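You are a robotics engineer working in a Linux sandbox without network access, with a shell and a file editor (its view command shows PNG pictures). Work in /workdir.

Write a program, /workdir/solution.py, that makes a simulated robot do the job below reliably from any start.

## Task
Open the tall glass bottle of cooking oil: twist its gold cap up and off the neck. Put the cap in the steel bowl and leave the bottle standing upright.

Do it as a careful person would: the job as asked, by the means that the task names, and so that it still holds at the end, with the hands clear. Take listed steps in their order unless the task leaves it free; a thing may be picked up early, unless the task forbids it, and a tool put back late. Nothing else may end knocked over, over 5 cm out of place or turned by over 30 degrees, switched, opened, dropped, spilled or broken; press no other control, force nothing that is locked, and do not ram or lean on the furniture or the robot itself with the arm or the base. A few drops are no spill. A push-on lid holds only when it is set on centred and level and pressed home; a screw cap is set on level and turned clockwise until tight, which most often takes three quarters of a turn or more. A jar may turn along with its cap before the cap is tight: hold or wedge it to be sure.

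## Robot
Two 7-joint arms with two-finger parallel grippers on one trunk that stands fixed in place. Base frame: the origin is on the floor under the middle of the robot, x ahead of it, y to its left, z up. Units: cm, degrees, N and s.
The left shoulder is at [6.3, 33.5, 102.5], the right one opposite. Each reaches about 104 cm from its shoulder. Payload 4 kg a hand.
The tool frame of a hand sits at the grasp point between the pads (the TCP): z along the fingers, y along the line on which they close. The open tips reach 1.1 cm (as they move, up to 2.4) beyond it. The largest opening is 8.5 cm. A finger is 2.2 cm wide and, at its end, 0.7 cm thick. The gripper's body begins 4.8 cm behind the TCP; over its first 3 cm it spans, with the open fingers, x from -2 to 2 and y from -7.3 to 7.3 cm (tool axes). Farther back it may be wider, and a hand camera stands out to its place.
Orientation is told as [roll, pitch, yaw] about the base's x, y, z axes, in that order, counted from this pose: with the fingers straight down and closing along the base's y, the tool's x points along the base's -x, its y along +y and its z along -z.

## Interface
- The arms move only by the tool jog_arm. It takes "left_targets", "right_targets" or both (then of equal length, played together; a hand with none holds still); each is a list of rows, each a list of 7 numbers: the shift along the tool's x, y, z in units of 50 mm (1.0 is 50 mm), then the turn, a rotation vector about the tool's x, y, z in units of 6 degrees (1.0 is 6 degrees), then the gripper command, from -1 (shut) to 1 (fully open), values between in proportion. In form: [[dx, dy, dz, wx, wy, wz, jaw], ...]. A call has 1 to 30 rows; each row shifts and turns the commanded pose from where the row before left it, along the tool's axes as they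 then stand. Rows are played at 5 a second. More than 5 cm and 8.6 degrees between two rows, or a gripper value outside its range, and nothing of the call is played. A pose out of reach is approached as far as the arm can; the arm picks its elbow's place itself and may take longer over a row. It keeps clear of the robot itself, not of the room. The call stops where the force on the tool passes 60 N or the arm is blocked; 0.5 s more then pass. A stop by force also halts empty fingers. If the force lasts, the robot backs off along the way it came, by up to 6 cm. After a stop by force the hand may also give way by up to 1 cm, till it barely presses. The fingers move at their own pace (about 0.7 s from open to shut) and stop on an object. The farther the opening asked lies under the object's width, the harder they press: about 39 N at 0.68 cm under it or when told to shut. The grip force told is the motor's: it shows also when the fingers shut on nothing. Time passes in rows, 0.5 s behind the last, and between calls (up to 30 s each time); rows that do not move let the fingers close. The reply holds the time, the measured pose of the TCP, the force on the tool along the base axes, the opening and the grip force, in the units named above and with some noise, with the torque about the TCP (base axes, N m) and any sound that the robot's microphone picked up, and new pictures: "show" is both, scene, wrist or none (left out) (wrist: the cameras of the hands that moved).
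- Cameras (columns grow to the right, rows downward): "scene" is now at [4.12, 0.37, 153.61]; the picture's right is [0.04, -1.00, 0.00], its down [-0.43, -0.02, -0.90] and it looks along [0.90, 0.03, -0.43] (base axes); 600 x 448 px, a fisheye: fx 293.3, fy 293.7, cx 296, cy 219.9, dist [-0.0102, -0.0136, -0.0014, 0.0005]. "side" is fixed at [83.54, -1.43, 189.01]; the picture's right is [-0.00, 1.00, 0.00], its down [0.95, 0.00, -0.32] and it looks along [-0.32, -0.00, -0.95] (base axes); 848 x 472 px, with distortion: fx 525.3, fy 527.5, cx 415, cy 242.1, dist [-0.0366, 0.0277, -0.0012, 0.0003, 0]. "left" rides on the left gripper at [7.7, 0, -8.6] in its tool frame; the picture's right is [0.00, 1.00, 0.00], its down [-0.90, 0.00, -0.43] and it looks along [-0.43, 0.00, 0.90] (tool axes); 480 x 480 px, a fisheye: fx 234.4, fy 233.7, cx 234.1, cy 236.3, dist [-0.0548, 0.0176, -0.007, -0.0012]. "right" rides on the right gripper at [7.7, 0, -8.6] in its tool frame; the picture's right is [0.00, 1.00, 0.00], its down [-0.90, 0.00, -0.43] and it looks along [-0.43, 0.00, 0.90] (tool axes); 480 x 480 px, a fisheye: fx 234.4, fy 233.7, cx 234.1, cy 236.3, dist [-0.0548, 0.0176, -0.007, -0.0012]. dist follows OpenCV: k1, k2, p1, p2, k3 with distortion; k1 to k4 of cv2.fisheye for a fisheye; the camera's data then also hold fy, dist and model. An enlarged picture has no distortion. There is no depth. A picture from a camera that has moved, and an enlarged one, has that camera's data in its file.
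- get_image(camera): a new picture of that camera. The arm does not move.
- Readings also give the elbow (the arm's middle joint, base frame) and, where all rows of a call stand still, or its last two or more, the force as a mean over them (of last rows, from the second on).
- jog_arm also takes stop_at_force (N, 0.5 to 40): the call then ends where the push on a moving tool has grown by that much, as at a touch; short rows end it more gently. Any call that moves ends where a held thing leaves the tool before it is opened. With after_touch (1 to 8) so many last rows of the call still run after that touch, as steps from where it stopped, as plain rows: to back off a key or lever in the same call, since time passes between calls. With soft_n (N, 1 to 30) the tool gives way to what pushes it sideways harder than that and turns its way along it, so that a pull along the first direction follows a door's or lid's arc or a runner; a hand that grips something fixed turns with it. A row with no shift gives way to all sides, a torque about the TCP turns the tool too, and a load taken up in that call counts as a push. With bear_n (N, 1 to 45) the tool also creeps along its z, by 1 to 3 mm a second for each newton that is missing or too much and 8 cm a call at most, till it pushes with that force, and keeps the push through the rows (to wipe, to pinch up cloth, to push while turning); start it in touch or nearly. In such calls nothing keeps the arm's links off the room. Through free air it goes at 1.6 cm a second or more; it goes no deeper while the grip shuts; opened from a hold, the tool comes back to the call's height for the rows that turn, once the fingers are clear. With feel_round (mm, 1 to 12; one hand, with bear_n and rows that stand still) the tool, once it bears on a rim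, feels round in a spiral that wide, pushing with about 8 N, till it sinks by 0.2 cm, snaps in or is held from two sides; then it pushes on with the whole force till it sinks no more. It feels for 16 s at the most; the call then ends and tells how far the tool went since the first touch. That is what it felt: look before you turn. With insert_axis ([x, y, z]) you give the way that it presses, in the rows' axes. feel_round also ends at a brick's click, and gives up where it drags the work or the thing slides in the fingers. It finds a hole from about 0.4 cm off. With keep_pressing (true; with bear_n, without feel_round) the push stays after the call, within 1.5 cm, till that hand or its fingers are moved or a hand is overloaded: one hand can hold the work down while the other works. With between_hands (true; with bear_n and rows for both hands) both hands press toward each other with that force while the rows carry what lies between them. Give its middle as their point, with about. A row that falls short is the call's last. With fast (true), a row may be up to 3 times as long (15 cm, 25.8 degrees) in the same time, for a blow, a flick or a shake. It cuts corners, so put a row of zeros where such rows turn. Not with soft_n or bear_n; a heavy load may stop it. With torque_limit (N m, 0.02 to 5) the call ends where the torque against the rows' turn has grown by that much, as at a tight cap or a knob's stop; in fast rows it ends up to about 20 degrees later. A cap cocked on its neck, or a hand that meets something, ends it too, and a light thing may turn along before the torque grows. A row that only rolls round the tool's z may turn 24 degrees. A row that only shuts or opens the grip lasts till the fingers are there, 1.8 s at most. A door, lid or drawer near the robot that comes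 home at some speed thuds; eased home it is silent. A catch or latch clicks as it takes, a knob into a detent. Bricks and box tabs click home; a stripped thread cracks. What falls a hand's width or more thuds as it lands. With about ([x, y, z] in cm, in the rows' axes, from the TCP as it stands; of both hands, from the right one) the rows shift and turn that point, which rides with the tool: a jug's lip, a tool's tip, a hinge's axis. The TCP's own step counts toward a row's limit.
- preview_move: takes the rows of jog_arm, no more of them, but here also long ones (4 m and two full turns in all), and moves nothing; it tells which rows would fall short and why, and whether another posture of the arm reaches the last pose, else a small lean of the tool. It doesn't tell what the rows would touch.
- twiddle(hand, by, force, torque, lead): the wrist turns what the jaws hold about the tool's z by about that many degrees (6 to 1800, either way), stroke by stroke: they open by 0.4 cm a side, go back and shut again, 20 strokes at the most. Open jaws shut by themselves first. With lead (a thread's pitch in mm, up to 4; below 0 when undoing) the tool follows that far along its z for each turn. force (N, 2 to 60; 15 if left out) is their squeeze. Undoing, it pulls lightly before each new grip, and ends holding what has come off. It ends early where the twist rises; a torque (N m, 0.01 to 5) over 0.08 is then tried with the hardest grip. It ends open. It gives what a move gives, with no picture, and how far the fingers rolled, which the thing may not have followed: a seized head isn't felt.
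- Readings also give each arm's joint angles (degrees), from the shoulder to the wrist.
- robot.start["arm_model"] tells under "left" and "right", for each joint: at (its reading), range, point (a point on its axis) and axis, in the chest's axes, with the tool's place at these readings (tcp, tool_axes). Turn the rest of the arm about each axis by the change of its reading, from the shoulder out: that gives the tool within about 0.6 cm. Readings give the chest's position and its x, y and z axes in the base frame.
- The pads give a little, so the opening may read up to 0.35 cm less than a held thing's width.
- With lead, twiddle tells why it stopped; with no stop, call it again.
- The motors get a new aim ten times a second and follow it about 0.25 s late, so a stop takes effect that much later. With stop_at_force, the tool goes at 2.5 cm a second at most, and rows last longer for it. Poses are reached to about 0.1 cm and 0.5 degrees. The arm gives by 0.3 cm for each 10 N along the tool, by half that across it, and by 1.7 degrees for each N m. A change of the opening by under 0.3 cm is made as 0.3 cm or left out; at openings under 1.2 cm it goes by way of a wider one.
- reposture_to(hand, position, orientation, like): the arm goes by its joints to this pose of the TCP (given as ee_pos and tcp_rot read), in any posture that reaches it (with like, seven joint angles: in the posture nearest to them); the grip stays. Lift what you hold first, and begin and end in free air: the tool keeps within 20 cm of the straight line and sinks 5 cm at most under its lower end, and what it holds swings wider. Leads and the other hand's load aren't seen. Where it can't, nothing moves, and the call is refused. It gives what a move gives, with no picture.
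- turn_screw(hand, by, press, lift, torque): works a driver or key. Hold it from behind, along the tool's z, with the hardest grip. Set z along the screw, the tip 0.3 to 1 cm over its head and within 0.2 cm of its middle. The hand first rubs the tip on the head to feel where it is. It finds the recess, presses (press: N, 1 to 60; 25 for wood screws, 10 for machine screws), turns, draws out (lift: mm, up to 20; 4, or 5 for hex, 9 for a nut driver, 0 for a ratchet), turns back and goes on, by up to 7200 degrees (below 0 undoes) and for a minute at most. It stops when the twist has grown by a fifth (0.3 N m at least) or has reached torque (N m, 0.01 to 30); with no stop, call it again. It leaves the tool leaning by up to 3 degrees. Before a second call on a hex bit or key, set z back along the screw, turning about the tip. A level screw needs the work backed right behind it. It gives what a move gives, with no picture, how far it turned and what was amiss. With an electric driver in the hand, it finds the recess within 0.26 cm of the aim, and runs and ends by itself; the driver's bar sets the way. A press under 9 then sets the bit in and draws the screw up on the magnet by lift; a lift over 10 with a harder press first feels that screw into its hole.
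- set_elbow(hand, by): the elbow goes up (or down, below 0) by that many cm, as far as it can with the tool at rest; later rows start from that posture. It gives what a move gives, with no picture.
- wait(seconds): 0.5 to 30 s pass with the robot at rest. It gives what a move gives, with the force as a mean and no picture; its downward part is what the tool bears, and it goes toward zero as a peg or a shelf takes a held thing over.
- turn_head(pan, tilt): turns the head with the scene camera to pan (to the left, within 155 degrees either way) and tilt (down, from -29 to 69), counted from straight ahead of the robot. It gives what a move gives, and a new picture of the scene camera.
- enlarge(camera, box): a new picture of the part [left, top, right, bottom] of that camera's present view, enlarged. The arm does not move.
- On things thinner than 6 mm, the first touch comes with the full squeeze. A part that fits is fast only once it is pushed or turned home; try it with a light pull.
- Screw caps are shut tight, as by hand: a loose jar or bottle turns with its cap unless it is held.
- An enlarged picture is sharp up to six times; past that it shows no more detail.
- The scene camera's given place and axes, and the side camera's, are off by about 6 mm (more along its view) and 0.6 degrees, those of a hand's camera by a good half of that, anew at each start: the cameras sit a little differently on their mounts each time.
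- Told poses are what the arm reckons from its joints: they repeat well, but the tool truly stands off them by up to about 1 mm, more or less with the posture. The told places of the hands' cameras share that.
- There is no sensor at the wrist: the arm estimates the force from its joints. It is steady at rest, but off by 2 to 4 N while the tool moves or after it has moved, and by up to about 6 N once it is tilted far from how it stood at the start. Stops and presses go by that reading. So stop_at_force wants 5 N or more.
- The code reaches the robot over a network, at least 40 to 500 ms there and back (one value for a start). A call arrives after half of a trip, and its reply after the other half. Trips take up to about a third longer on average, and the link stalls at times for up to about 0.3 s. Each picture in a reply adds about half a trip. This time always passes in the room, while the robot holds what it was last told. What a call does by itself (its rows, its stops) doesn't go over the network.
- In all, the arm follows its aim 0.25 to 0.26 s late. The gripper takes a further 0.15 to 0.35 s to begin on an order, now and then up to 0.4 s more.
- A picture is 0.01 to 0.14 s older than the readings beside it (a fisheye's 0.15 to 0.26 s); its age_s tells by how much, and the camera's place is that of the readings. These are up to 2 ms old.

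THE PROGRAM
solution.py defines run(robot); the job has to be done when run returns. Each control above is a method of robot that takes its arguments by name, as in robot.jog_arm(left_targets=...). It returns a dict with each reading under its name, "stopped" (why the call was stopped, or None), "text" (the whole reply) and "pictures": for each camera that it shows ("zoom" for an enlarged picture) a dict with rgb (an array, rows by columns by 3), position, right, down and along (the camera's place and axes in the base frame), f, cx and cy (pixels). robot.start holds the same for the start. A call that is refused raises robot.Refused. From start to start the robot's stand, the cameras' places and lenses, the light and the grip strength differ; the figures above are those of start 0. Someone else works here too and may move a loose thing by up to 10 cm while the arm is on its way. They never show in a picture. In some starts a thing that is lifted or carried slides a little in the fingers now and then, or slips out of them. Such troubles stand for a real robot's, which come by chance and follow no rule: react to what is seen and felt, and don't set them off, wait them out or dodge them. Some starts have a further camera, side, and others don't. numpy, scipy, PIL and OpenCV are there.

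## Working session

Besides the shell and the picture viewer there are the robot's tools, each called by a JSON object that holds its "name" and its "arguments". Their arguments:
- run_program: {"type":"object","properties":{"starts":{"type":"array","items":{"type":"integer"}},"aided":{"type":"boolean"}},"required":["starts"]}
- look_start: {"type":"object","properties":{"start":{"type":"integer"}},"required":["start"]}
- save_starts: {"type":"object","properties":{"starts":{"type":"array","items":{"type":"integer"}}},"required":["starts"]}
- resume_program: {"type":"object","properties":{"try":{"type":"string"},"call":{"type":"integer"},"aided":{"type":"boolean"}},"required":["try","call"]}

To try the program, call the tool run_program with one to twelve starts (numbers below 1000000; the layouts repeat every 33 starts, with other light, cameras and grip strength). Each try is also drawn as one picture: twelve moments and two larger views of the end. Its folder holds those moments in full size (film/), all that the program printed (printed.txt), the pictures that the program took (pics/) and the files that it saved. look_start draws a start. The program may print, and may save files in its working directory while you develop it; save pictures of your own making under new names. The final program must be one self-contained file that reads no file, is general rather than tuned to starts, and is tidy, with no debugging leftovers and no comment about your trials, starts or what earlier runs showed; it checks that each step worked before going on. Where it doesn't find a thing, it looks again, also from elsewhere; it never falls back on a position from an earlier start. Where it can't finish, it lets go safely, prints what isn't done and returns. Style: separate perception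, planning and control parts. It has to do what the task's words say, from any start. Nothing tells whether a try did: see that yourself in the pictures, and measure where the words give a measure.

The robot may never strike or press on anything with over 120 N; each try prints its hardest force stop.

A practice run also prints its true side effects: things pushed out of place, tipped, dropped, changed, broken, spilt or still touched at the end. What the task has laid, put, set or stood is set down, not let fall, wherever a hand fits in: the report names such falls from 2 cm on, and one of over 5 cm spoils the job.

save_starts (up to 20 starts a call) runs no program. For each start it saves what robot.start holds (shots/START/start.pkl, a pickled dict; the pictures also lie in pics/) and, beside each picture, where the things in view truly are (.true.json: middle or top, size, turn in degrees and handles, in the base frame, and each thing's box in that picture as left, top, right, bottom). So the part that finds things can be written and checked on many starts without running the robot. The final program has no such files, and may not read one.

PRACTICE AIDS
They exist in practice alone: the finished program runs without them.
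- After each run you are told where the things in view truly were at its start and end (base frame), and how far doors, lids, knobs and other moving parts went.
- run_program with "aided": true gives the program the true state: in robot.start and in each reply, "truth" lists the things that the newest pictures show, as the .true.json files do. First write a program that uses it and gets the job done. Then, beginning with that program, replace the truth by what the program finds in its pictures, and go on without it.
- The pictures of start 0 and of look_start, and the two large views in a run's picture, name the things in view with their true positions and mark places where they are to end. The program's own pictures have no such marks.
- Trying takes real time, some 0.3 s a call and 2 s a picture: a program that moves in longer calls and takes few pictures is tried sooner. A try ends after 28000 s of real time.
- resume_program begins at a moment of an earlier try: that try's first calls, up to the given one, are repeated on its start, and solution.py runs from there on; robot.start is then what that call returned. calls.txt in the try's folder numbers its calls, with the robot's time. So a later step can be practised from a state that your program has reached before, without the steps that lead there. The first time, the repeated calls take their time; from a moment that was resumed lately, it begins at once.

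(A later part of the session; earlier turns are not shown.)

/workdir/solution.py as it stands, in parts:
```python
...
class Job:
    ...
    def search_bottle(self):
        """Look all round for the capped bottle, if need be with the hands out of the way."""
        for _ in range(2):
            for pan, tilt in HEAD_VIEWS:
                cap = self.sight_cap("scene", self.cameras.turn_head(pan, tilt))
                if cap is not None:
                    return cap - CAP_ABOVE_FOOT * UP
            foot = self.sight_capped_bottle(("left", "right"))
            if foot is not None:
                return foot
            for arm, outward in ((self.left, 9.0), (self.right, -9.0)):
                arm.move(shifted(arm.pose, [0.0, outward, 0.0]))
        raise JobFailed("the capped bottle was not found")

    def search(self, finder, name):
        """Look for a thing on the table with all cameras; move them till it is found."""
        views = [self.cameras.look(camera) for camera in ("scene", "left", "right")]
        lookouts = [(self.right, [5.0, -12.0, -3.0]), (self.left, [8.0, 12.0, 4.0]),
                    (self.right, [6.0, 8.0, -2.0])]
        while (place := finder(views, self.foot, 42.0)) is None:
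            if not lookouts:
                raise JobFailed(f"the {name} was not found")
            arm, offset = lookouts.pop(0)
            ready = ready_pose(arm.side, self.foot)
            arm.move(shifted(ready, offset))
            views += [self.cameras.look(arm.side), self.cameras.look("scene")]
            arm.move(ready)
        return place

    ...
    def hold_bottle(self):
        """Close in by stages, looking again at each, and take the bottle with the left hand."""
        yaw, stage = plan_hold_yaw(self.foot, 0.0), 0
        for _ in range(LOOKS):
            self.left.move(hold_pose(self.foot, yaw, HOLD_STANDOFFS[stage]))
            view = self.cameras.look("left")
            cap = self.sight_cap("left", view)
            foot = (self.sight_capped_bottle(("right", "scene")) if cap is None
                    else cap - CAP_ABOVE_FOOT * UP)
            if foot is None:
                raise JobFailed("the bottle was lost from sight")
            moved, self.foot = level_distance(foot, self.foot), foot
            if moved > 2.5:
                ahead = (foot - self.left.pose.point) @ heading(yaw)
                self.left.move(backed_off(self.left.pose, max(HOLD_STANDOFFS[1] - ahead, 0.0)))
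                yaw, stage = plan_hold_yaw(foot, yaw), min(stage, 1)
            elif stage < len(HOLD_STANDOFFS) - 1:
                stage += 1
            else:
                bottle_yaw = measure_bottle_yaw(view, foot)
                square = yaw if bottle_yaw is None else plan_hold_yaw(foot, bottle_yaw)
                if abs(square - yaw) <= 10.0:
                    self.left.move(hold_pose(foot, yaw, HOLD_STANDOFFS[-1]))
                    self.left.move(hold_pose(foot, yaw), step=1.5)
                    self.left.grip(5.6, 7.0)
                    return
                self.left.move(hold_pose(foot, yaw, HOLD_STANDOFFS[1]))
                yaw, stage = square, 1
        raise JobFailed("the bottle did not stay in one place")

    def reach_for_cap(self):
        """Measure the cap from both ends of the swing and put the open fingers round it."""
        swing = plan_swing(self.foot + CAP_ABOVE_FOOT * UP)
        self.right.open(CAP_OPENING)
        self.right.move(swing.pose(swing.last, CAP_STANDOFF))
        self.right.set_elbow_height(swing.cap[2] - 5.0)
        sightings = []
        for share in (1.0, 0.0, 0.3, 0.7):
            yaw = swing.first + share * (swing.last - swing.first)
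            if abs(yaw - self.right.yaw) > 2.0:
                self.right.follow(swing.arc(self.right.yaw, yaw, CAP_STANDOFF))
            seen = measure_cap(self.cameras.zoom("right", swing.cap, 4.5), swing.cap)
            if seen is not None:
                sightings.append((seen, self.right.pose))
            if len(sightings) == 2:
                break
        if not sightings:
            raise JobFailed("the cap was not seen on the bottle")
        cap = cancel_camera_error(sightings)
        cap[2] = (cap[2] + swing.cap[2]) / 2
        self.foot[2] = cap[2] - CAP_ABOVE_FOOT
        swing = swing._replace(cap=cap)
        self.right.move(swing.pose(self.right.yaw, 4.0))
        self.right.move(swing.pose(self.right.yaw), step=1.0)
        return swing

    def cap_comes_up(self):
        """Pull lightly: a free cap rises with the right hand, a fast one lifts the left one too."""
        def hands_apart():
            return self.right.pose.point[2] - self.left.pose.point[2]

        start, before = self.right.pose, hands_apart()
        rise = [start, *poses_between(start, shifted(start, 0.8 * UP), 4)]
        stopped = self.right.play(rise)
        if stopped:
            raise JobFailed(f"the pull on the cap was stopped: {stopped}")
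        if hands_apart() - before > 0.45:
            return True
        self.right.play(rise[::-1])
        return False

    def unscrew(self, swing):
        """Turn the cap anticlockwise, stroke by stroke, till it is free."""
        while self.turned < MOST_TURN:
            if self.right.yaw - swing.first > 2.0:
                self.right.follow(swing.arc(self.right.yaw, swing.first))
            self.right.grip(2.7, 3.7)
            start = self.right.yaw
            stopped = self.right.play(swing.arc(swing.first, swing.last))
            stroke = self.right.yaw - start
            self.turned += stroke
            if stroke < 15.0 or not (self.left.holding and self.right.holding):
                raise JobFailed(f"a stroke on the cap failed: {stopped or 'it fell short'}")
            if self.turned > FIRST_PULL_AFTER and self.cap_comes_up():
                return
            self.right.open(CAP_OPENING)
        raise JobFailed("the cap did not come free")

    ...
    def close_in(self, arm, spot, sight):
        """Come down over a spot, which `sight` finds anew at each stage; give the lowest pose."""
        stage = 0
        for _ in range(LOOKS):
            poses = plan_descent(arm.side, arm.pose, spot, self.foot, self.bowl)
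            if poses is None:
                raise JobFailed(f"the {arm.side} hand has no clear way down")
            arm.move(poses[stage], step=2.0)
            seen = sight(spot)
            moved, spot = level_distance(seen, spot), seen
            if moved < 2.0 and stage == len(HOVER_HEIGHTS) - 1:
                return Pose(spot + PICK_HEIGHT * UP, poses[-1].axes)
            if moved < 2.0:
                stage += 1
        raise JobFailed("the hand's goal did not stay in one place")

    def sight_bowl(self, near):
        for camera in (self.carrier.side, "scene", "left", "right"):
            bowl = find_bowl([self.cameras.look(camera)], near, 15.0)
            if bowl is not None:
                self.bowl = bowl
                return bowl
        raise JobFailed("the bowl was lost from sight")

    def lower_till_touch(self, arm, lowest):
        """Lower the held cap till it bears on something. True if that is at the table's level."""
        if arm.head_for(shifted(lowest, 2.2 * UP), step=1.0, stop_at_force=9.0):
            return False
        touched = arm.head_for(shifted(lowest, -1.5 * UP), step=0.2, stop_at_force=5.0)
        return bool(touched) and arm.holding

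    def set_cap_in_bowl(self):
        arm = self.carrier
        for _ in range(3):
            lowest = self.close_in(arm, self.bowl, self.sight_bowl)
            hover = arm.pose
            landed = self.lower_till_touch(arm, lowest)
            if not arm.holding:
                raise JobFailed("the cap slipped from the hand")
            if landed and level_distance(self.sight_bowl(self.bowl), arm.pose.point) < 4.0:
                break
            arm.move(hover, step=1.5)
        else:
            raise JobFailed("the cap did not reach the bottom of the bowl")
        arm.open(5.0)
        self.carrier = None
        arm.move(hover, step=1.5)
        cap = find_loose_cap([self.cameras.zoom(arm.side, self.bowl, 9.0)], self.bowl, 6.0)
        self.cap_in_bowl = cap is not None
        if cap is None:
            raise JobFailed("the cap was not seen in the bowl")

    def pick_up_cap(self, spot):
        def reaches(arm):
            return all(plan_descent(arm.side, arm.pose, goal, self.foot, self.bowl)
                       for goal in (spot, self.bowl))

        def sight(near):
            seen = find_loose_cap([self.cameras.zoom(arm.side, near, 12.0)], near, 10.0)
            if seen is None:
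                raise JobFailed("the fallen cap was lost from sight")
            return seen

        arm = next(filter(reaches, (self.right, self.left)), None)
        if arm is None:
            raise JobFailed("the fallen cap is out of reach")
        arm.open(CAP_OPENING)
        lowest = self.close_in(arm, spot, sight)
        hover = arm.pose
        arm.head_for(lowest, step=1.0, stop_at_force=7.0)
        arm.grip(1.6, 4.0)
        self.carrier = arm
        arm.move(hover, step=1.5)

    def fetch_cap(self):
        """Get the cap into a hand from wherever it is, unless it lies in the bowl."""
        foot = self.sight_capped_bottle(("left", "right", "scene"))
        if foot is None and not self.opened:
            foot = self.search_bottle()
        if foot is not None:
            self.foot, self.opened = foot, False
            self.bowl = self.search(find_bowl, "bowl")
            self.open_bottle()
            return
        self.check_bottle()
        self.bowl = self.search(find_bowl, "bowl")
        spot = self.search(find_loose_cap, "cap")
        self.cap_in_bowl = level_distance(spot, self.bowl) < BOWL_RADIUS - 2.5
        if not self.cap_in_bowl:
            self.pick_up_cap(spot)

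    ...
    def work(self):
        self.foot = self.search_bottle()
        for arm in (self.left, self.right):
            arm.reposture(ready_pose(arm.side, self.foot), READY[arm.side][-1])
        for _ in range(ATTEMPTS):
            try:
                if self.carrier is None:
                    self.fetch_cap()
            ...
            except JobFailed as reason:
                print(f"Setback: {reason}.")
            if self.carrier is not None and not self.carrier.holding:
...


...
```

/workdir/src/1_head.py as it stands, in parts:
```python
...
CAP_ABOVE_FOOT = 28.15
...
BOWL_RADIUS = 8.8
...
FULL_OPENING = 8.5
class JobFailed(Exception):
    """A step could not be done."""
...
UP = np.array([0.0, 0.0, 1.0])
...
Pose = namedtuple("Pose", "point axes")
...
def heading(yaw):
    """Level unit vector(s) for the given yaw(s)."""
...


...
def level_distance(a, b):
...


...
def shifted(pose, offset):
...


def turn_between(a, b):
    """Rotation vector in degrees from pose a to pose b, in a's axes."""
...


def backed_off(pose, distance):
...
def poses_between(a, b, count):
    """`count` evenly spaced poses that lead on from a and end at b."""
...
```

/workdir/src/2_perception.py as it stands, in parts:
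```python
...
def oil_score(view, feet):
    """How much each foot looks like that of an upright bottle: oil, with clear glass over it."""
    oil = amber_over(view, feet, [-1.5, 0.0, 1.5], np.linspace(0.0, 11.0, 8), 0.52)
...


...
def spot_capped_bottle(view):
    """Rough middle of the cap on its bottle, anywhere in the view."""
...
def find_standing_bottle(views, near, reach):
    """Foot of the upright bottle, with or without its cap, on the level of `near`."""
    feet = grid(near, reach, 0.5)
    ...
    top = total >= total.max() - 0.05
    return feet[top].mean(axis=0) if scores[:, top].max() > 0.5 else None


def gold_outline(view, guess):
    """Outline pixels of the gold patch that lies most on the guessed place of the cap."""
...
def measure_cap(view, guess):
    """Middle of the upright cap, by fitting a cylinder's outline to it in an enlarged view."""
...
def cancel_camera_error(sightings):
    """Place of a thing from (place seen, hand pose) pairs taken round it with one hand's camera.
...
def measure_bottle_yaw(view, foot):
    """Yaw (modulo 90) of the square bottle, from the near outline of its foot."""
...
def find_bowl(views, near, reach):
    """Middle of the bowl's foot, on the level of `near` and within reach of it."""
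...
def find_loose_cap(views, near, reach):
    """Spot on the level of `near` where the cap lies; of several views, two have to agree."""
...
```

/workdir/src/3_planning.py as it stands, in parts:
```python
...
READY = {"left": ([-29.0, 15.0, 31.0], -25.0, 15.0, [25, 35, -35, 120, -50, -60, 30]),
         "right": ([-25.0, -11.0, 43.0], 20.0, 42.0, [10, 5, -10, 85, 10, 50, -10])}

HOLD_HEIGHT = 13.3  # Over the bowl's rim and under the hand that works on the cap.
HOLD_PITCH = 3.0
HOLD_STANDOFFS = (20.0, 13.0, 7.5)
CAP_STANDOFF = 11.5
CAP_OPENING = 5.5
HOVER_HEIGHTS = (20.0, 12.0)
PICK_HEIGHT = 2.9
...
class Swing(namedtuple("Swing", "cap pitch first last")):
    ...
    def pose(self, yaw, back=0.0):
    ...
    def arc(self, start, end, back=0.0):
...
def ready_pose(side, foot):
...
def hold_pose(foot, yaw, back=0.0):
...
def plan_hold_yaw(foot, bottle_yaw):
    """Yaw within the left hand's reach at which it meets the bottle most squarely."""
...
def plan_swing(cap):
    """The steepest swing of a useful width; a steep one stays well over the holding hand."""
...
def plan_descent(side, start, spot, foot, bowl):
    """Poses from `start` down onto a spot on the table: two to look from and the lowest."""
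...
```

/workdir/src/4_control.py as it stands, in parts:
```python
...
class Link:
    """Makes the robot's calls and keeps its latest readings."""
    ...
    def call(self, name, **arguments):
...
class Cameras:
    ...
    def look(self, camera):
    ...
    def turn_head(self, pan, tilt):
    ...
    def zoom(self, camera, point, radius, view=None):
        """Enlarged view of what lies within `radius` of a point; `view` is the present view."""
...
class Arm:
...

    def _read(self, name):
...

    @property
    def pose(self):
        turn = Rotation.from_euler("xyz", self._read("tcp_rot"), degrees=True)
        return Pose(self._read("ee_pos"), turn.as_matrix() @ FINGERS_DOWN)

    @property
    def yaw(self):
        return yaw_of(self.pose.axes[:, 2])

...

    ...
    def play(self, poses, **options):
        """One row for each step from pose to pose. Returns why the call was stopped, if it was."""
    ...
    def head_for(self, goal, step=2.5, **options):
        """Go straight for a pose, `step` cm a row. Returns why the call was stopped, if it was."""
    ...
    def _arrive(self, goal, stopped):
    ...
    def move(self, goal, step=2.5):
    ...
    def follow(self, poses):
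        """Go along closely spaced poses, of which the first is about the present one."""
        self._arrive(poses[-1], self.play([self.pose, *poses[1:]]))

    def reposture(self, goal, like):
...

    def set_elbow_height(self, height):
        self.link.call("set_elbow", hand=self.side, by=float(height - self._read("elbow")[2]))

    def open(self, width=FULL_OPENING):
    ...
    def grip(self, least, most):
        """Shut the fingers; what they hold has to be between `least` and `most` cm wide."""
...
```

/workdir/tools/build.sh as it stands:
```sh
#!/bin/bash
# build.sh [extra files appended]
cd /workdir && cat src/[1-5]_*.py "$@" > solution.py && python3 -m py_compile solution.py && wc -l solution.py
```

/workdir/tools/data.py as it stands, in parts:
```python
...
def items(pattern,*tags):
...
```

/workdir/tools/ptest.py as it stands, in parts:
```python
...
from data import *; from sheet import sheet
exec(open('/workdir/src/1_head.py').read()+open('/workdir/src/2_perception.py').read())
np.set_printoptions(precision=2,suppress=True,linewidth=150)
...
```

```bash
cd /workdir && grep -v "^   pic" runs/011_start17/log.txt | cut -c1-190
```

```text
    TRUTH canola oil bottle [81.0, 0.0, 99.4] 180.0 0
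    spot_capped_bottle -> [81.14 0.90 113.52]
    measure_cap -> [80.60 0.73 113.49]
    TRUTH lid [81.0, 0.0, 113.1] 180.0 0
    TRUTH steel bowl [68.0, -14.0, 88.2] 180.0 0
  11.0 work             rep l p[51.64 15.71 116.36] y-25 p15 F[1.6, 2.6, 2.1] w8.53 e[2, 38, 144] q[42, -9, 25, 137, 16, -24, -9] 
  19.9 work             rep r p[55.64 -10.27 128.32] y20 p42 F[0.4, -0.7, -3.3] w8.53 e[7, -33, 145] q[25, 1, -3, 81, 8, 51, -10] 
    spot_capped_bottle -> [80.23 0.60 113.35]
    measure_cap -> [80.69 0.25 113.20]
    find_bowl -> [68.29 -13.45 85.05]
  25.6 hold_bottle      jog l p[60.75 0.25 99.49] y-0 p3 F[1.6, 3.4, 1.1] w8.53 e[22, 7, 131] q[59, 47, 8, 115, -57, -72, 11] 
    spot_capped_bottle -> [80.73 1.07 113.25]
    measure_cap -> [81.62 0.03 113.33]
  28.2 hold_bottle      jog l p[68.64 0.04 99.12] y0 p3 F[1.3, 3.8, 2.0] w8.53 e[26, 7, 129] q[53, 51, 11, 105, -52, -64, 14] 
    spot_capped_bottle -> [80.35 0.02 113.25]
    measure_cap -> [81.71 0.04 113.46]
  30.5 hold_bottle      jog l p[74.22 0.03 99.00] y-0 p3 F[2.4, 2.5, 1.1] w8.53 e[29, 8, 127] q[49, 54, 12, 96, -49, -59, 15] 
    spot_capped_bottle -> [82.23 -0.06 114.14]
    measure_cap -> [81.53 0.01 113.53]
    measure_bottle_yaw -> 0.0
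  33.3 hold_bottle      jog l p[73.95 0.03 99.11] y-0 p3 F[3.2, 2.8, 1.5] w8.53 e[29, 8, 128] q[49, 53, 12, 97, -49, -59, 15] 
  35.4 hold_bottle      jog l p[81.62 0.08 98.58] y0 p3 F[0.3, 4.3, 1.3] w8.53 e[32, 8, 124] q[44, 59, 13, 83, -49, -51, 20] 
  37.4 hold_bottle      jog l p[81.58 0.02 98.71] y0 p3 F[1.0, 1.0, 3.0] w6.13 e[32, 8, 124] q[44, 58, 13, 83, -49, -50, 20] 
    plan_swing -> Swing(cap=array([81.53, 0.01, 113.53]), pitch=25.0, first=np.float64(2.0102363688588554), last=np.float64(62.010236368858855))
  38.8 reach_for_cap    jog r p[55.60 -10.30 128.34] y20 p42 F[-0.8, -1.6, -2.6] w5.51 e[7, -33, 145] q[25, 1, -3, 81, 8, 51, -10] 
  41.9 reach_for_cap    jog r p[76.36 -9.58 118.76] y62 p25 F[-0.3, -1.2, -3.3] w5.51 e[33, -41, 134] q[-15, 41, -30, 58, -43, 54, 77] 
  47.4 reach_for_cap    set r p[76.35 -9.54 118.73] y62 p25 F[-0.6, -0.9, -2.8] w5.51 e[44, -49, 112] q[-21, 78, -128, 57, 77, 68, 21] 
    measure_cap -> [80.66 -0.76 113.62]
  51.9 reach_for_cap    jog r p[70.56 -0.44 118.82] y2 p25 F[-1.0, -2.8, -1.0] w5.51 e[34, -32, 134] q[5, 42, -70, 79, 104, 70, -86] 
    measure_cap -> [80.17 -0.15 113.69]
    cancel_camera_error -> [80.88 -0.08 113.65]
  54.3 reach_for_cap    jog r p[76.75 -0.26 115.60] y2 p25 F[-1.4, -1.9, -2.7] w5.51 e[37, -30, 131] q[7, 48, -65, 72, 107, 65, -83] 
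  55.9 reach_for_cap    jog r p[80.35 -0.03 114.03] y2 p25 F[-1.3, -2.5, -3.1] w5.51 e[39, -29, 129] q[8, 52, -64, 66, 109, 62, -80] 
  57.5 unscrew          jog r p[80.31 -0.05 114.09] y2 p25 F[-0.4, -1.6, -3.4] w3.21 e[39, -30, 129] q[8, 52, -64, 66, 109, 62, -80] 
  60.8 unscrew          jog r p[80.61 -0.61 114.19] y62 p25 F[0.1, 0.4, 1.4] w3.21 e[45, -43, 115] q[-13, 74, -105, 49, 60, 52, 28] 
  62.2 unscrew          jog r p[80.63 -0.64 114.07] y62 p25 F[-0.5, -0.2, -3.7] w5.48 e[45, -44, 115] q[-13, 74, -105, 49, 60, 52, 28] 
  65.5 unscrew          jog r p[80.35 -0.06 114.09] y2 p25 F[-1.6, -2.2, -2.2] w5.48 e[28, -19, 136] q[34, 38, -1, 67, 67, 32, -78] 
  67.1 unscrew          jog r p[80.29 0.01 114.05] y2 p25 F[-2.7, -0.7, -3.1] w3.21 e[28, -19, 136] q[34, 38, -1, 67, 67, 32, -78] 
  70.2 unscrew          jog r p[80.57 -0.62 114.11] y62 p25 F[-1.1, -1.6, 0.5] w3.21 e[44, -44, 117] q[-14, 71, -98, 48, 52, 50, 31] 
  71.8 unscrew          jog r p[80.58 -0.51 114.03] y62 p25 F[-1.1, -1.2, -2.9] w5.48 e[44, -44, 117] q[-14, 71, -98, 49, 52, 50, 31] 
  75.1 unscrew          jog r p[80.29 -0.15 113.99] y2 p25 F[0.2, -1.9, -1.5] w5.48 e[26, -17, 136] q[40, 38, 12, 68, 58, 27, -75] 
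  76.7 unscrew          jog r p[80.27 -0.05 113.96] y2 p25 F[-0.6, -1.2, -2.0] w3.24 e[26, -17, 135] q[40, 38, 12, 68, 58, 27, -75] 
  79.9 unscrew          jog r p[80.59 -0.62 114.05] y62 p25 F[-3.0, 1.5, 1.2] w3.24 e[44, -44, 118] q[-14, 70, -94, 49, 47, 48, 32] 
  81.5 unscrew          jog r p[80.58 -0.64 113.96] y62 p25 F[-0.9, 0.3, -2.6] w5.51 e[44, -44, 118] q[-14, 70, -94, 49, 47, 48, 32] 
  84.8 unscrew          jog r p[80.35 -0.19 114.03] y2 p25 F[-1.8, -2.4, 0.7] w5.51 e[25, -15, 135] q[45, 38, 20, 69, 50, 24, -71] 
  86.5 unscrew          jog r p[80.28 -0.07 113.99] y2 p25 F[-3.5, -0.1, 0.7] w3.21 e[25, -15, 135] q[45, 38, 20, 69, 50, 24, -71] 
  89.7 unscrew          jog r p[80.61 -0.64 114.06] y62 p25 F[-0.4, -1.0, -0.9] w3.21 e[43, -44, 120] q[-14, 67, -87, 49, 36, 45, 37] 
  91.1 unscrew          jog r p[80.61 -0.62 113.97] y62 p25 F[-1.0, -0.4, -1.5] w5.48 e[43, -44, 120] q[-14, 67, -86, 49, 36, 45, 37] 
  94.3 unscrew          jog r p[80.28 -0.13 113.99] y2 p25 F[-2.0, -3.3, -1.7] w5.48 e[24, -13, 135] q[49, 40, 28, 68, 38, 22, -63] 
  95.7 unscrew          jog r p[80.26 -0.07 114.01] y2 p25 F[-1.3, -1.9, -1.6] w3.24 e[24, -13, 135] q[49, 40, 28, 69, 38, 22, -63] 
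  98.8 unscrew          jog r p[80.63 -0.59 114.07] y62 p25 F[-1.1, -0.8, -2.7] w3.24 e[42, -43, 121] q[-14, 65, -82, 49, 30, 44, 40] 
    TRUTH lid [80.9, 0.1, 114.2] 119.0 1
 100.4 cap_comes_up     jog r p[80.55 -0.62 114.82] y62 p25 F[-1.2, -1.1, -3.6] w3.24 e[42, -43, 121] q[-14, 64, -82, 48, 30, 45, 40] 
    TRUTH lid [80.9, 0.1, 117.0] 119.0 1
 102.5 open_bottle      jog r p[80.59 -0.58 117.57] y62 p25 F[-1.0, 0.3, -2.6] w3.24 e[42, -42, 122] q[-12, 63, -82, 43, 29, 49, 39] 
    TRUTH lid [76.7, -7.9, 116.9] 119.0 0
 104.6 open_bottle      jog r p[76.30 -8.53 117.51] y62 p25 F[-1.4, -0.1, -2.0] w3.24 e[38, -51, 124] q[-27, 61, -86, 59, 25, 46, 41] 
 106.1 withdraw         jog l p[81.59 0.04 98.66] y0 p3 F[1.2, 3.5, 2.2] w8.53 e[32, 9, 124] q[44, 58, 13, 83, -49, -51, 20] 
 108.1 withdraw         jog l p[72.57 0.02 99.10] y0 p3 F[2.1, 2.7, 0.3] w8.53 e[28, 8, 128] q[50, 53, 12, 99, -50, -60, 16] 
 111.6 withdraw         jog l p[52.55 15.00 116.46] y-25 p15 F[1.3, 1.7, 0.1] w8.53 e[3, 36, 144] q[31, -6, 15, 135, 19, -25, -14] 
 112.6 withdraw         jog l p[52.60 14.97 116.47] y-25 p15 F[1.8, 2.9, 0.6] w8.53 e[3, 36, 144] q[31, -6, 15, 135, 19, -25, -14] 
    TRUTH lid [68.5, -13.5, 104.3] 73.0 25
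 115.4 close_in         jog r p[68.28 -13.55 105.05] y18 p55 F[-0.7, -2.3, -0.1] w3.21 e[26, -36, 139] q[-6, 30, -38, 83, 32, 41, -23] 
    find_bowl -> [68.29 -14.55 85.05]
    TRUTH lid [68.3, -14.5, 96.3] 74.0 35
 117.7 close_in         jog r p[68.29 -14.52 97.02] y17 p67 F[-0.6, -0.7, -0.6] w3.21 e[32, -35, 135] q[-4, 40, -37, 77, 33, 50, -22] 
    find_bowl -> [67.96 -14.29 85.05]
    TRUTH lid [67.9, -14.3, 89.4] 76.0 40
 121.8 lower_till_touch jog r p[67.95 -14.28 90.11] y17 p72 F[-1.1, 0.0, 0.0] w3.21 e[36, -34, 132] q[-1, 45, -34, 77, 34, 48, -23] 
    TRUTH lid [67.9, -14.4, 87.3] 76.0 40
 125.4 lower_till_touch jog r p[68.00 -14.38 87.99] y16 p72 F[0.3, -2.6, 3.0] w3.21 e[36, -34, 132] q[0, 47, -33, 78, 34, 47, -23] stopped in row 14 (right hand): the force on the tool chang
    find_bowl -> [68.56 -14.22 85.05]
    TRUTH lid [67.0, -14.7, 86.4] 68.0 0
 127.3 set_cap_in_bowl  jog r p[68.00 -14.36 87.99] y16 p72 F[0.3, -2.3, 2.3] w4.97 e[36, -34, 132] q[0, 47, -33, 78, 34, 47, -24] 
 129.5 set_cap_in_bowl  jog r p[68.21 -14.53 97.03] y18 p67 F[-0.8, -2.2, -0.1] w4.97 e[32, -35, 135] q[-3, 39, -36, 77, 31, 49, -21] 
    find_loose_cap -> [66.76 -15.02 85.05]
 132.7 withdraw         jog r p[64.76 -15.66 105.35] y18 p67 F[0.8, -1.3, 1.4] w4.97 e[27, -36, 139] q[-7, 31, -40, 75, 27, 58, -18] 
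 135.5 withdraw         jog r p[56.67 -11.06 128.37] y20 p42 F[-1.2, -3.3, -2.8] w4.97 e[8, -35, 144] q[-17, 4, -47, 79, 11, 51, -11] 
 137.1 withdraw         jog r p[56.64 -10.99 128.40] y20 p42 F[-2.0, -2.9, -2.6] w8.53 e[8, -34, 145] q[-17, 4, -47, 79, 11, 51, -11] 
 138.1 withdraw         jog l p[52.62 14.96 116.56] y-25 p15 F[0.5, 2.0, 2.1] w8.53 e[3, 36, 144] q[31, -6, 15, 135, 19, -25, -14] 
    find_standing_bottle -> [80.36 0.84 85.44]
```

View /workdir/runs/011_start17/film.png

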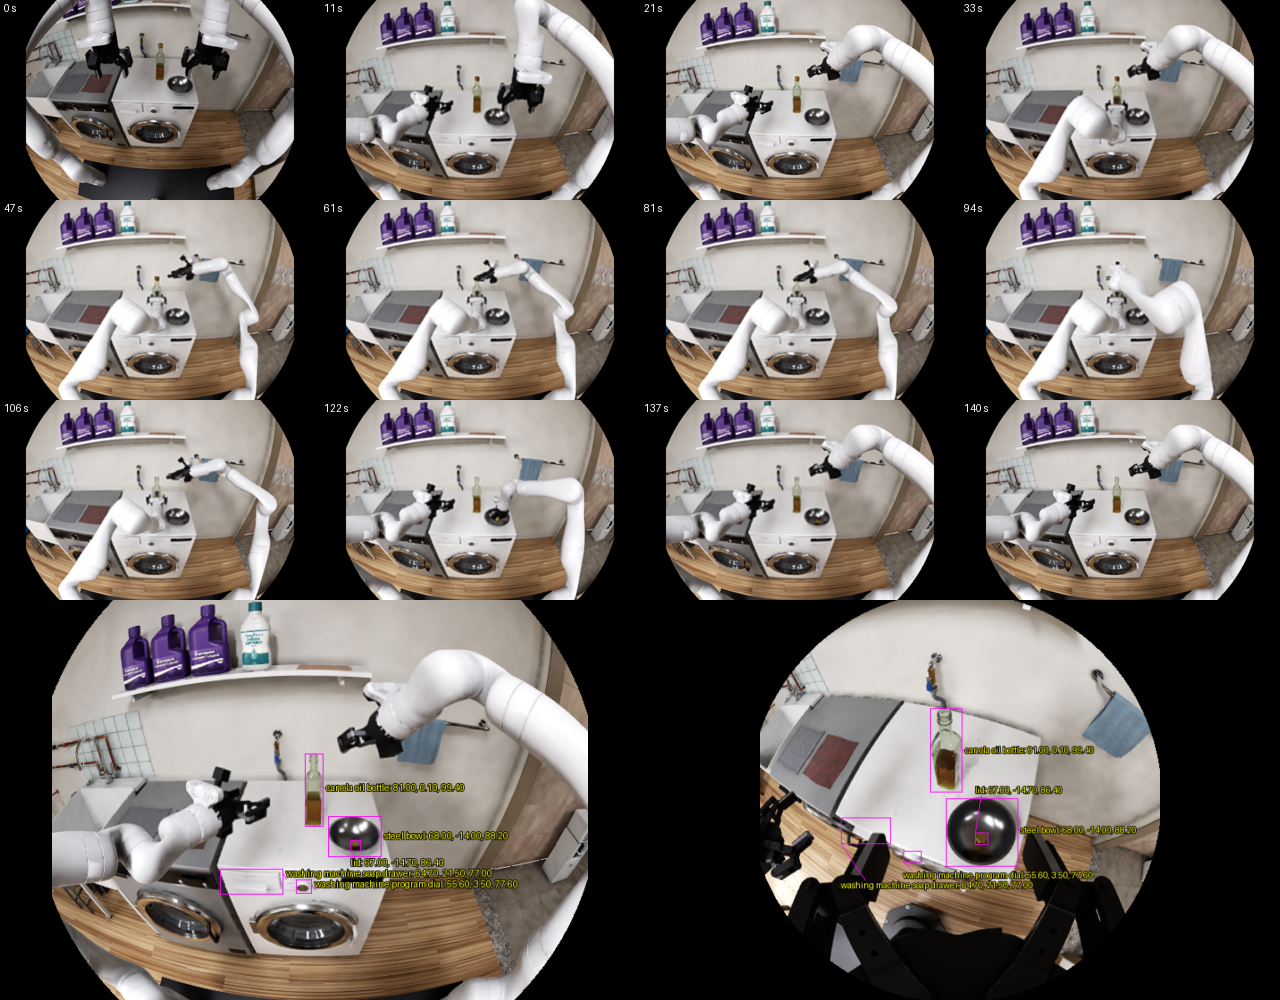

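```bash
cd /workdir && python3 - <<'E'
s=open('src/4_control.py').read()
s=s.replace('''    def set_elbow_height(self, height):
        self.link.call("set_elbow", hand=self.side, by=float(height - self._read("elbow")[2]))
''','''    def lower_elbow(self, height):
        """Swing the elbow outward and down to a height, unless it is about there."""
        by = float(height - self._read("elbow")[2])
        if by < -3.0:
            self.link.call("set_elbow", hand=self.side, by=by)
''')
open('src/4_control.py','w').write(s)
s=open('src/2_perception.py').read()
s=s.replace('''    """Foot of the upright bottle, with or without its cap, on the level of `near`."""''','''    """Foot of the upright bottle, with or without its cap; two views have to show it."""''')
s=s.replace('''if scores[:, top].max() > 0.5 else None


def gold_outline''','''if np.sum(scores[:, top].max(axis=1) > 0.3) >= 2 else None


def gold_outline''')
open('src/2_perception.py','w').write(s)
s=open('src/3_planning.py').read()
s=s.replace('''HOLD_HEIGHT = 13.3''','''# Heights of the elbows over the bottle's foot that keep the two arms apart.
ELBOW_HEIGHT = {"left": 28.0, "right": 23.0}

HOLD_HEIGHT = 13.3''')
open('src/3_planning.py','w').write(s)
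E
cat > src/5_job.py <<'E'
# ------------------------------------------------------------------------------------------------
# The job
# ------------------------------------------------------------------------------------------------

HEAD_VIEWS = ((0.0, 35.0), (-30.0, 30.0), (30.0, 30.0), (0.0, 15.0), (0.0, 50.0))
LOOKOUTS = (("right", [5.0, -12.0, -3.0]), ("left", [8.0, 12.0, 4.0]), ("right", [6.0, 8.0, -2.0]))
ATTEMPTS = 5
MOST_LOOKS = 14
FIRST_PULL_AFTER = 285.0
MOST_TURN = 1100.0


class Job:
    def __init__(self, robot):
        link = Link(robot)
        self.cameras = Cameras(link)
        self.left, self.right = Arm(link, "left"), Arm(link, "right")
        self.foot = None  # Middle of the bottle's foot, on the table.
        self.bowl = None  # Middle of the bowl's foot.
        self.carrier = None  # The arm that has the cap, once it is off.
        self.turned = 0.0
        self.opened = self.cap_in_bowl = self.bottle_stands = False

    # Looking for things.

    def sight_capped_bottle(self, camera, view):
        """Foot of the capped bottle as one camera sees it, or None."""
        rough = spot_capped_bottle(view)
        if rough is None:
            return None
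        cap = measure_cap(self.cameras.zoom(camera, rough, 4.5, view), rough)
        if cap is None:
            return None
        foot = cap - CAP_ABOVE_FOOT * UP
        return foot if self.foot is None or abs(foot[2] - self.foot[2]) < 4.0 else None

    def sight_with_any(self, cameras):
        feet = (self.sight_capped_bottle(camera, self.cameras.look(camera)) for camera in cameras)
        return next((foot for foot in feet if foot is not None), None)

    def search_capped_bottle(self):
        """Look all round for the capped bottle, if need be with the hands moved aside."""
        for aside in (0.0, 10.0):
            if aside:
                self.left.move(shifted(self.left.pose, [0.0, aside, 0.0]))
                self.right.move(shifted(self.right.pose, [0.0, -aside, 0.0]))
            for pan, tilt in HEAD_VIEWS:
                foot = self.sight_capped_bottle("scene", self.cameras.turn_head(pan, tilt))
                if foot is not None:
                    return foot
            self.cameras.turn_head(*HEAD_VIEWS[0])
            foot = self.sight_with_any(("left", "right"))
            if foot is not None:
                return foot
        raise JobFailed("the capped bottle was not found")

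    def search(self, finder, name):
        """Look for a thing on the table with all cameras, and from more places till it is found."""
        views = [self.cameras.look(camera) for camera in ("scene", "left", "right")]
        lookouts = list(LOOKOUTS)
        while (place := finder(views, self.foot, 42.0)) is None:
            if not lookouts:
                raise JobFailed(f"the {name} was not found")
            side, offset = lookouts.pop(0)
            arm, ready = getattr(self, side), ready_pose(side, self.foot)
            arm.move(shifted(ready, offset))
            views.append(self.cameras.look(side))
            arm.move(ready)
        return place

    # Opening the bottle.

    def approach_bottle(self):
        """Bring the left hand up in stages, looking again at each. Returns the yaw to go in at."""
        yaw, stage = plan_hold_yaw(self.foot, 0.0), 0
        for _ in range(MOST_LOOKS):
            self.left.move(hold_pose(self.foot, yaw, HOLD_STANDOFFS[stage]))
            self.left.lower_elbow(self.foot[2] + ELBOW_HEIGHT["left"])
            view = self.cameras.look("left")
            foot = self.sight_capped_bottle("left", view)
            if foot is None:
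                foot = self.sight_with_any(("right", "scene"))
            if foot is None:
                raise JobFailed("the bottle was lost from sight")
            moved, self.foot = level_distance(foot, self.foot), foot
            if moved > 2.5:
                ahead = (foot - self.left.pose.point) @ heading(yaw)
                self.left.move(backed_off(self.left.pose, max(HOLD_STANDOFFS[1] - ahead, 0.0)))
                yaw, stage = plan_hold_yaw(foot, yaw), min(stage, 1)
            elif stage < len(HOLD_STANDOFFS) - 1:
                stage += 1
            else:
                bottle_yaw = measure_bottle_yaw(view, foot)
                square = yaw if bottle_yaw is None else plan_hold_yaw(foot, bottle_yaw)
                if abs(square - yaw) <= 10.0:
                    return yaw
                self.left.move(hold_pose(foot, yaw, HOLD_STANDOFFS[1]))
                yaw, stage = square, 1
        raise JobFailed("the bottle did not stay in one place")

    def hold_bottle(self):
        yaw = self.approach_bottle()
        self.left.move(hold_pose(self.foot, yaw, HOLD_STANDOFFS[-1] - 1.0))
        self.left.move(hold_pose(self.foot, yaw), step=1.5)
        self.left.grip(5.6, 7.0)

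    def reach_for_cap(self):
        """Measure the cap from both ends of the swing and put the open fingers round it."""
        swing = plan_swing(self.foot + CAP_ABOVE_FOOT * UP)
        self.right.open(CAP_OPENING)
        self.right.move(swing.pose(swing.first, CAP_STANDOFF))
        sightings = []
        for share in (0.0, 1.0, 0.7, 0.3):
            yaw = swing.first + share * (swing.last - swing.first)
            self.right.follow(swing.arc(self.right.yaw, yaw, CAP_STANDOFF))
            seen = measure_cap(self.cameras.zoom("right", swing.cap, 4.5), swing.cap)
            if seen is not None:
                sightings.append((seen, self.right.pose))
            if len(sightings) == 2:
                break
        if not sightings:
            raise JobFailed("the cap was not seen on the bottle")
        cap = cancel_camera_error(sightings)
        cap[2] = (cap[2] + swing.cap[2]) / 2
        self.foot[2] = cap[2] - CAP_ABOVE_FOOT
        swing = swing._replace(cap=cap)
        self.right.follow(swing.arc(self.right.yaw, swing.last, CAP_STANDOFF))
        self.right.move(swing.pose(swing.last, 4.0))
        self.right.move(swing.pose(swing.last), step=1.0)
        return swing

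    def cap_comes_up(self):
        """Pull lightly: a free cap rises with the right hand, a fast one lifts the left one too."""
        def hands_apart():
            return self.right.pose.point[2] - self.left.pose.point[2]

        start, before = self.right.pose, hands_apart()
        rise = [start, *poses_between(start, shifted(start, 0.8 * UP), 4)]
        stopped = self.right.play(rise)
        if stopped:
            raise JobFailed(f"the pull on the cap was stopped: {stopped}")
        if hands_apart() - before > 0.45:
            return True
        self.right.play(rise[::-1])
        return False

    def unscrew(self, swing):
        """Turn the cap anticlockwise, stroke by stroke, till it is free."""
        while self.turned < MOST_TURN:
            self.right.lower_elbow(self.foot[2] + ELBOW_HEIGHT["right"])
            self.right.follow(swing.arc(self.right.yaw, swing.first))
            self.right.grip(2.7, 3.7)
            start = self.right.yaw
            stopped = self.right.play(swing.arc(swing.first, swing.last))
            stroke = self.right.yaw - start
            self.turned += stroke
            if stroke < 15.0 or not (self.left.holding and self.right.holding):
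                raise JobFailed(f"a stroke on the cap failed: {stopped or 'it fell short'}")
            if self.turned > FIRST_PULL_AFTER and self.cap_comes_up():
                return
            self.right.open(CAP_OPENING)
        raise JobFailed("the cap did not come free")

    def open_bottle(self):
        self.hold_bottle()
        self.unscrew(self.reach_for_cap())
        self.opened, self.carrier = True, self.right
        self.right.move(shifted(self.right.pose, 2.7 * UP), step=0.5)
        self.right.move(shifted(self.right.pose, -9.0 * heading(self.right.yaw)), step=1.5)
        self.withdraw(self.left)

    # Bringing the cap to the bowl.

    def close_in(self, arm, spot, sight):
        """Come down over a spot that `sight` finds anew at each stage. Returns the lowest pose."""
        stage = 0
        for _ in range(MOST_LOOKS):
            poses = plan_descent(arm.side, arm.pose, spot, self.foot, self.bowl)
            if poses is None:
                raise JobFailed(f"the {arm.side} hand has no clear way down")
            arm.move(poses[stage], step=2.0)
            seen = sight(spot)
            moved, spot = level_distance(seen, spot), seen
            if moved < 2.0 and stage == len(HOVER_HEIGHTS) - 1:
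                return Pose(spot + PICK_HEIGHT * UP, poses[-1].axes)
            if moved < 2.0:
                stage += 1
        raise JobFailed("the hand's goal did not stay in one place")

    def sight_bowl(self, near):
        for camera in (self.carrier.side, "scene"):
            bowl = find_bowl([self.cameras.look(camera)], near, 15.0)
            if bowl is not None:
                self.bowl = bowl
                return bowl
        raise JobFailed("the bowl was lost from sight")

    def lower_cap(self, lowest):
        """Lower the held cap till it bears on something. True if that is at the table's level."""
        early = self.carrier.head_for(shifted(lowest, 2.2 * UP), step=1.0, stop_at_force=9.0)
        touched = early or self.carrier.head_for(shifted(lowest, -1.5 * UP), step=0.2,
                                                 stop_at_force=5.0)
        if not self.carrier.holding:
            raise JobFailed("the cap slipped from the hand")
        return bool(touched) and self.carrier.pose.point[2] < lowest.point[2] + 1.8

    def set_cap_in_bowl(self):
        arm = self.carrier
        lowest = self.close_in(arm, self.bowl, self.sight_bowl)
        hover = arm.pose
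        landed = self.lower_cap(lowest)
        if not landed or level_distance(self.sight_bowl(self.bowl), arm.pose.point) > 4.0:
            raise JobFailed("the cap did not reach the bottom of the bowl")
        arm.open(5.0)
        self.carrier = None
        arm.move(hover, step=1.5)
        if find_loose_cap([self.cameras.zoom(arm.side, self.bowl, 9.0)], self.bowl, 5.0) is None:
            raise JobFailed("the cap was not seen in the bowl")
        self.cap_in_bowl = True

    def pick_up_cap(self, spot):
        def reaches(arm):
            return all(plan_descent(arm.side, arm.pose, goal, self.foot, self.bowl)
                       for goal in (spot, self.bowl))

        def sight(near):
            seen = find_loose_cap([self.cameras.zoom(arm.side, near, 12.0)], near, 10.0)
            if seen is None:
                raise JobFailed("the fallen cap was lost from sight")
            return seen

        arm = next(filter(reaches, (self.right, self.left)), None)
        if arm is None:
            raise JobFailed("the fallen cap is out of reach")
        arm.open(CAP_OPENING)
        lowest = self.close_in(arm, spot, sight)
        hover = arm.pose
        arm.head_for(lowest, step=1.0, stop_at_force=7.0)
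        arm.grip(1.6, 4.0)
        self.carrier = arm
        arm.move(hover, step=1.5)

    def fetch_cap(self):
        """Get the cap into a hand from wherever it is, unless it lies in the bowl."""
        foot = self.sight_with_any(("left", "right", "scene"))
        if foot is None and not self.opened:
            foot = self.search_capped_bottle()
        if foot is not None:
            self.foot, self.opened = foot, False
            self.open_bottle()
            return
        self.foot = self.search(find_standing_bottle, "upright bottle")
        spot = self.search(find_loose_cap, "cap")
        self.cap_in_bowl = level_distance(spot, self.bowl) < BOWL_RADIUS - 2.5
        if not self.cap_in_bowl:
            self.pick_up_cap(spot)

    # Getting clear.

    def withdraw(self, arm):
        """Draw a hand straight back and take it to where it waits; only a carried cap is kept."""
        if arm is self.carrier and not arm.holding:
            self.carrier = None
        if arm is not self.carrier and arm.shut:
            arm.open(FULL_OPENING if arm.width > 4.5 else CAP_OPENING)
        ready = ready_pose(arm.side, self.foot)
        if np.linalg.norm(arm.pose.point - ready.point) > 3.0:
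            arm.head_for(backed_off(arm.pose, 9.0), step=1.5)
            arm.move(ready)
        if arm is not self.carrier:
            arm.open()

    def set_cap_aside(self):
        """Set a cap that is still in the hand down where the bowl was last seen."""
        self.lower_cap(self.close_in(self.carrier, self.bowl, lambda spot: spot))
        self.carrier = None

    def clear_hands(self):
        for arm in (self.right, self.left):
            try_step(self.withdraw, arm)

    # The whole.

    def attempt(self):
        self.bowl = self.search(find_bowl, "bowl")
        if self.carrier is None:
            self.fetch_cap()
        if self.carrier is not None:
            self.set_cap_in_bowl()

    def work(self):
        self.foot = self.search_capped_bottle()
        for arm in (self.left, self.right):
            arm.reposture(ready_pose(arm.side, self.foot), READY[arm.side][-1])
        for _ in range(ATTEMPTS):
            try_step(self.attempt)
            self.clear_hands()
            if self.cap_in_bowl:
                break
        if self.carrier is not None:
            try_step(self.set_cap_aside)
            self.clear_hands()
        self.search(find_standing_bottle, "upright bottle")
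        self.bottle_stands = True


def try_step(step, *arguments):
    """Do a step; if it fails, say why."""
    try:
        step(*arguments)
    except JobFailed as reason:
        print(f"Setback: {reason}.")


def run(robot):
    job = Job(robot)
    try_step(job.work)
    goals = {"opening the bottle": job.opened,
             "putting the cap in the bowl": job.cap_in_bowl,
             "seeing that the bottle stands upright": job.bottle_stands}
    missed = [goal for goal, reached in goals.items() if not reached]
    print(f"Not done: {'; '.join(missed)}." if missed
          else "Done: the cap lies in the bowl and the open bottle stands upright.")
E
python3 - <<'E'
s=open('/workdir/src/4_control.py').read()
s=s.replace('''    @property
    def holding(self):
        return self.jaw == -1.0 and self.width > 1.0
''','''    @property
    def shut(self):
        return self.jaw == -1.0

    @property
    def holding(self):
        return self.shut and self.width > 1.0
''')
s=s.replace('''        self._arrive(poses[-1], self.play([self.pose, *poses[1:]]))''','''        if np.linalg.norm(turn_between(self.pose, poses[-1])) > 2.0:
            self._arrive(poses[-1], self.play([self.pose, *poses[1:]]))''')
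s=s.replace('"""Go along closely spaced poses, of which the first is about the present one."""','"""Go along an arc of poses, of which the first is about the present one."""')
open('/workdir/src/4_control.py','w').write(s)
E
tools/build.sh tools/devwrap.py
```

```text
924 solution.py
```

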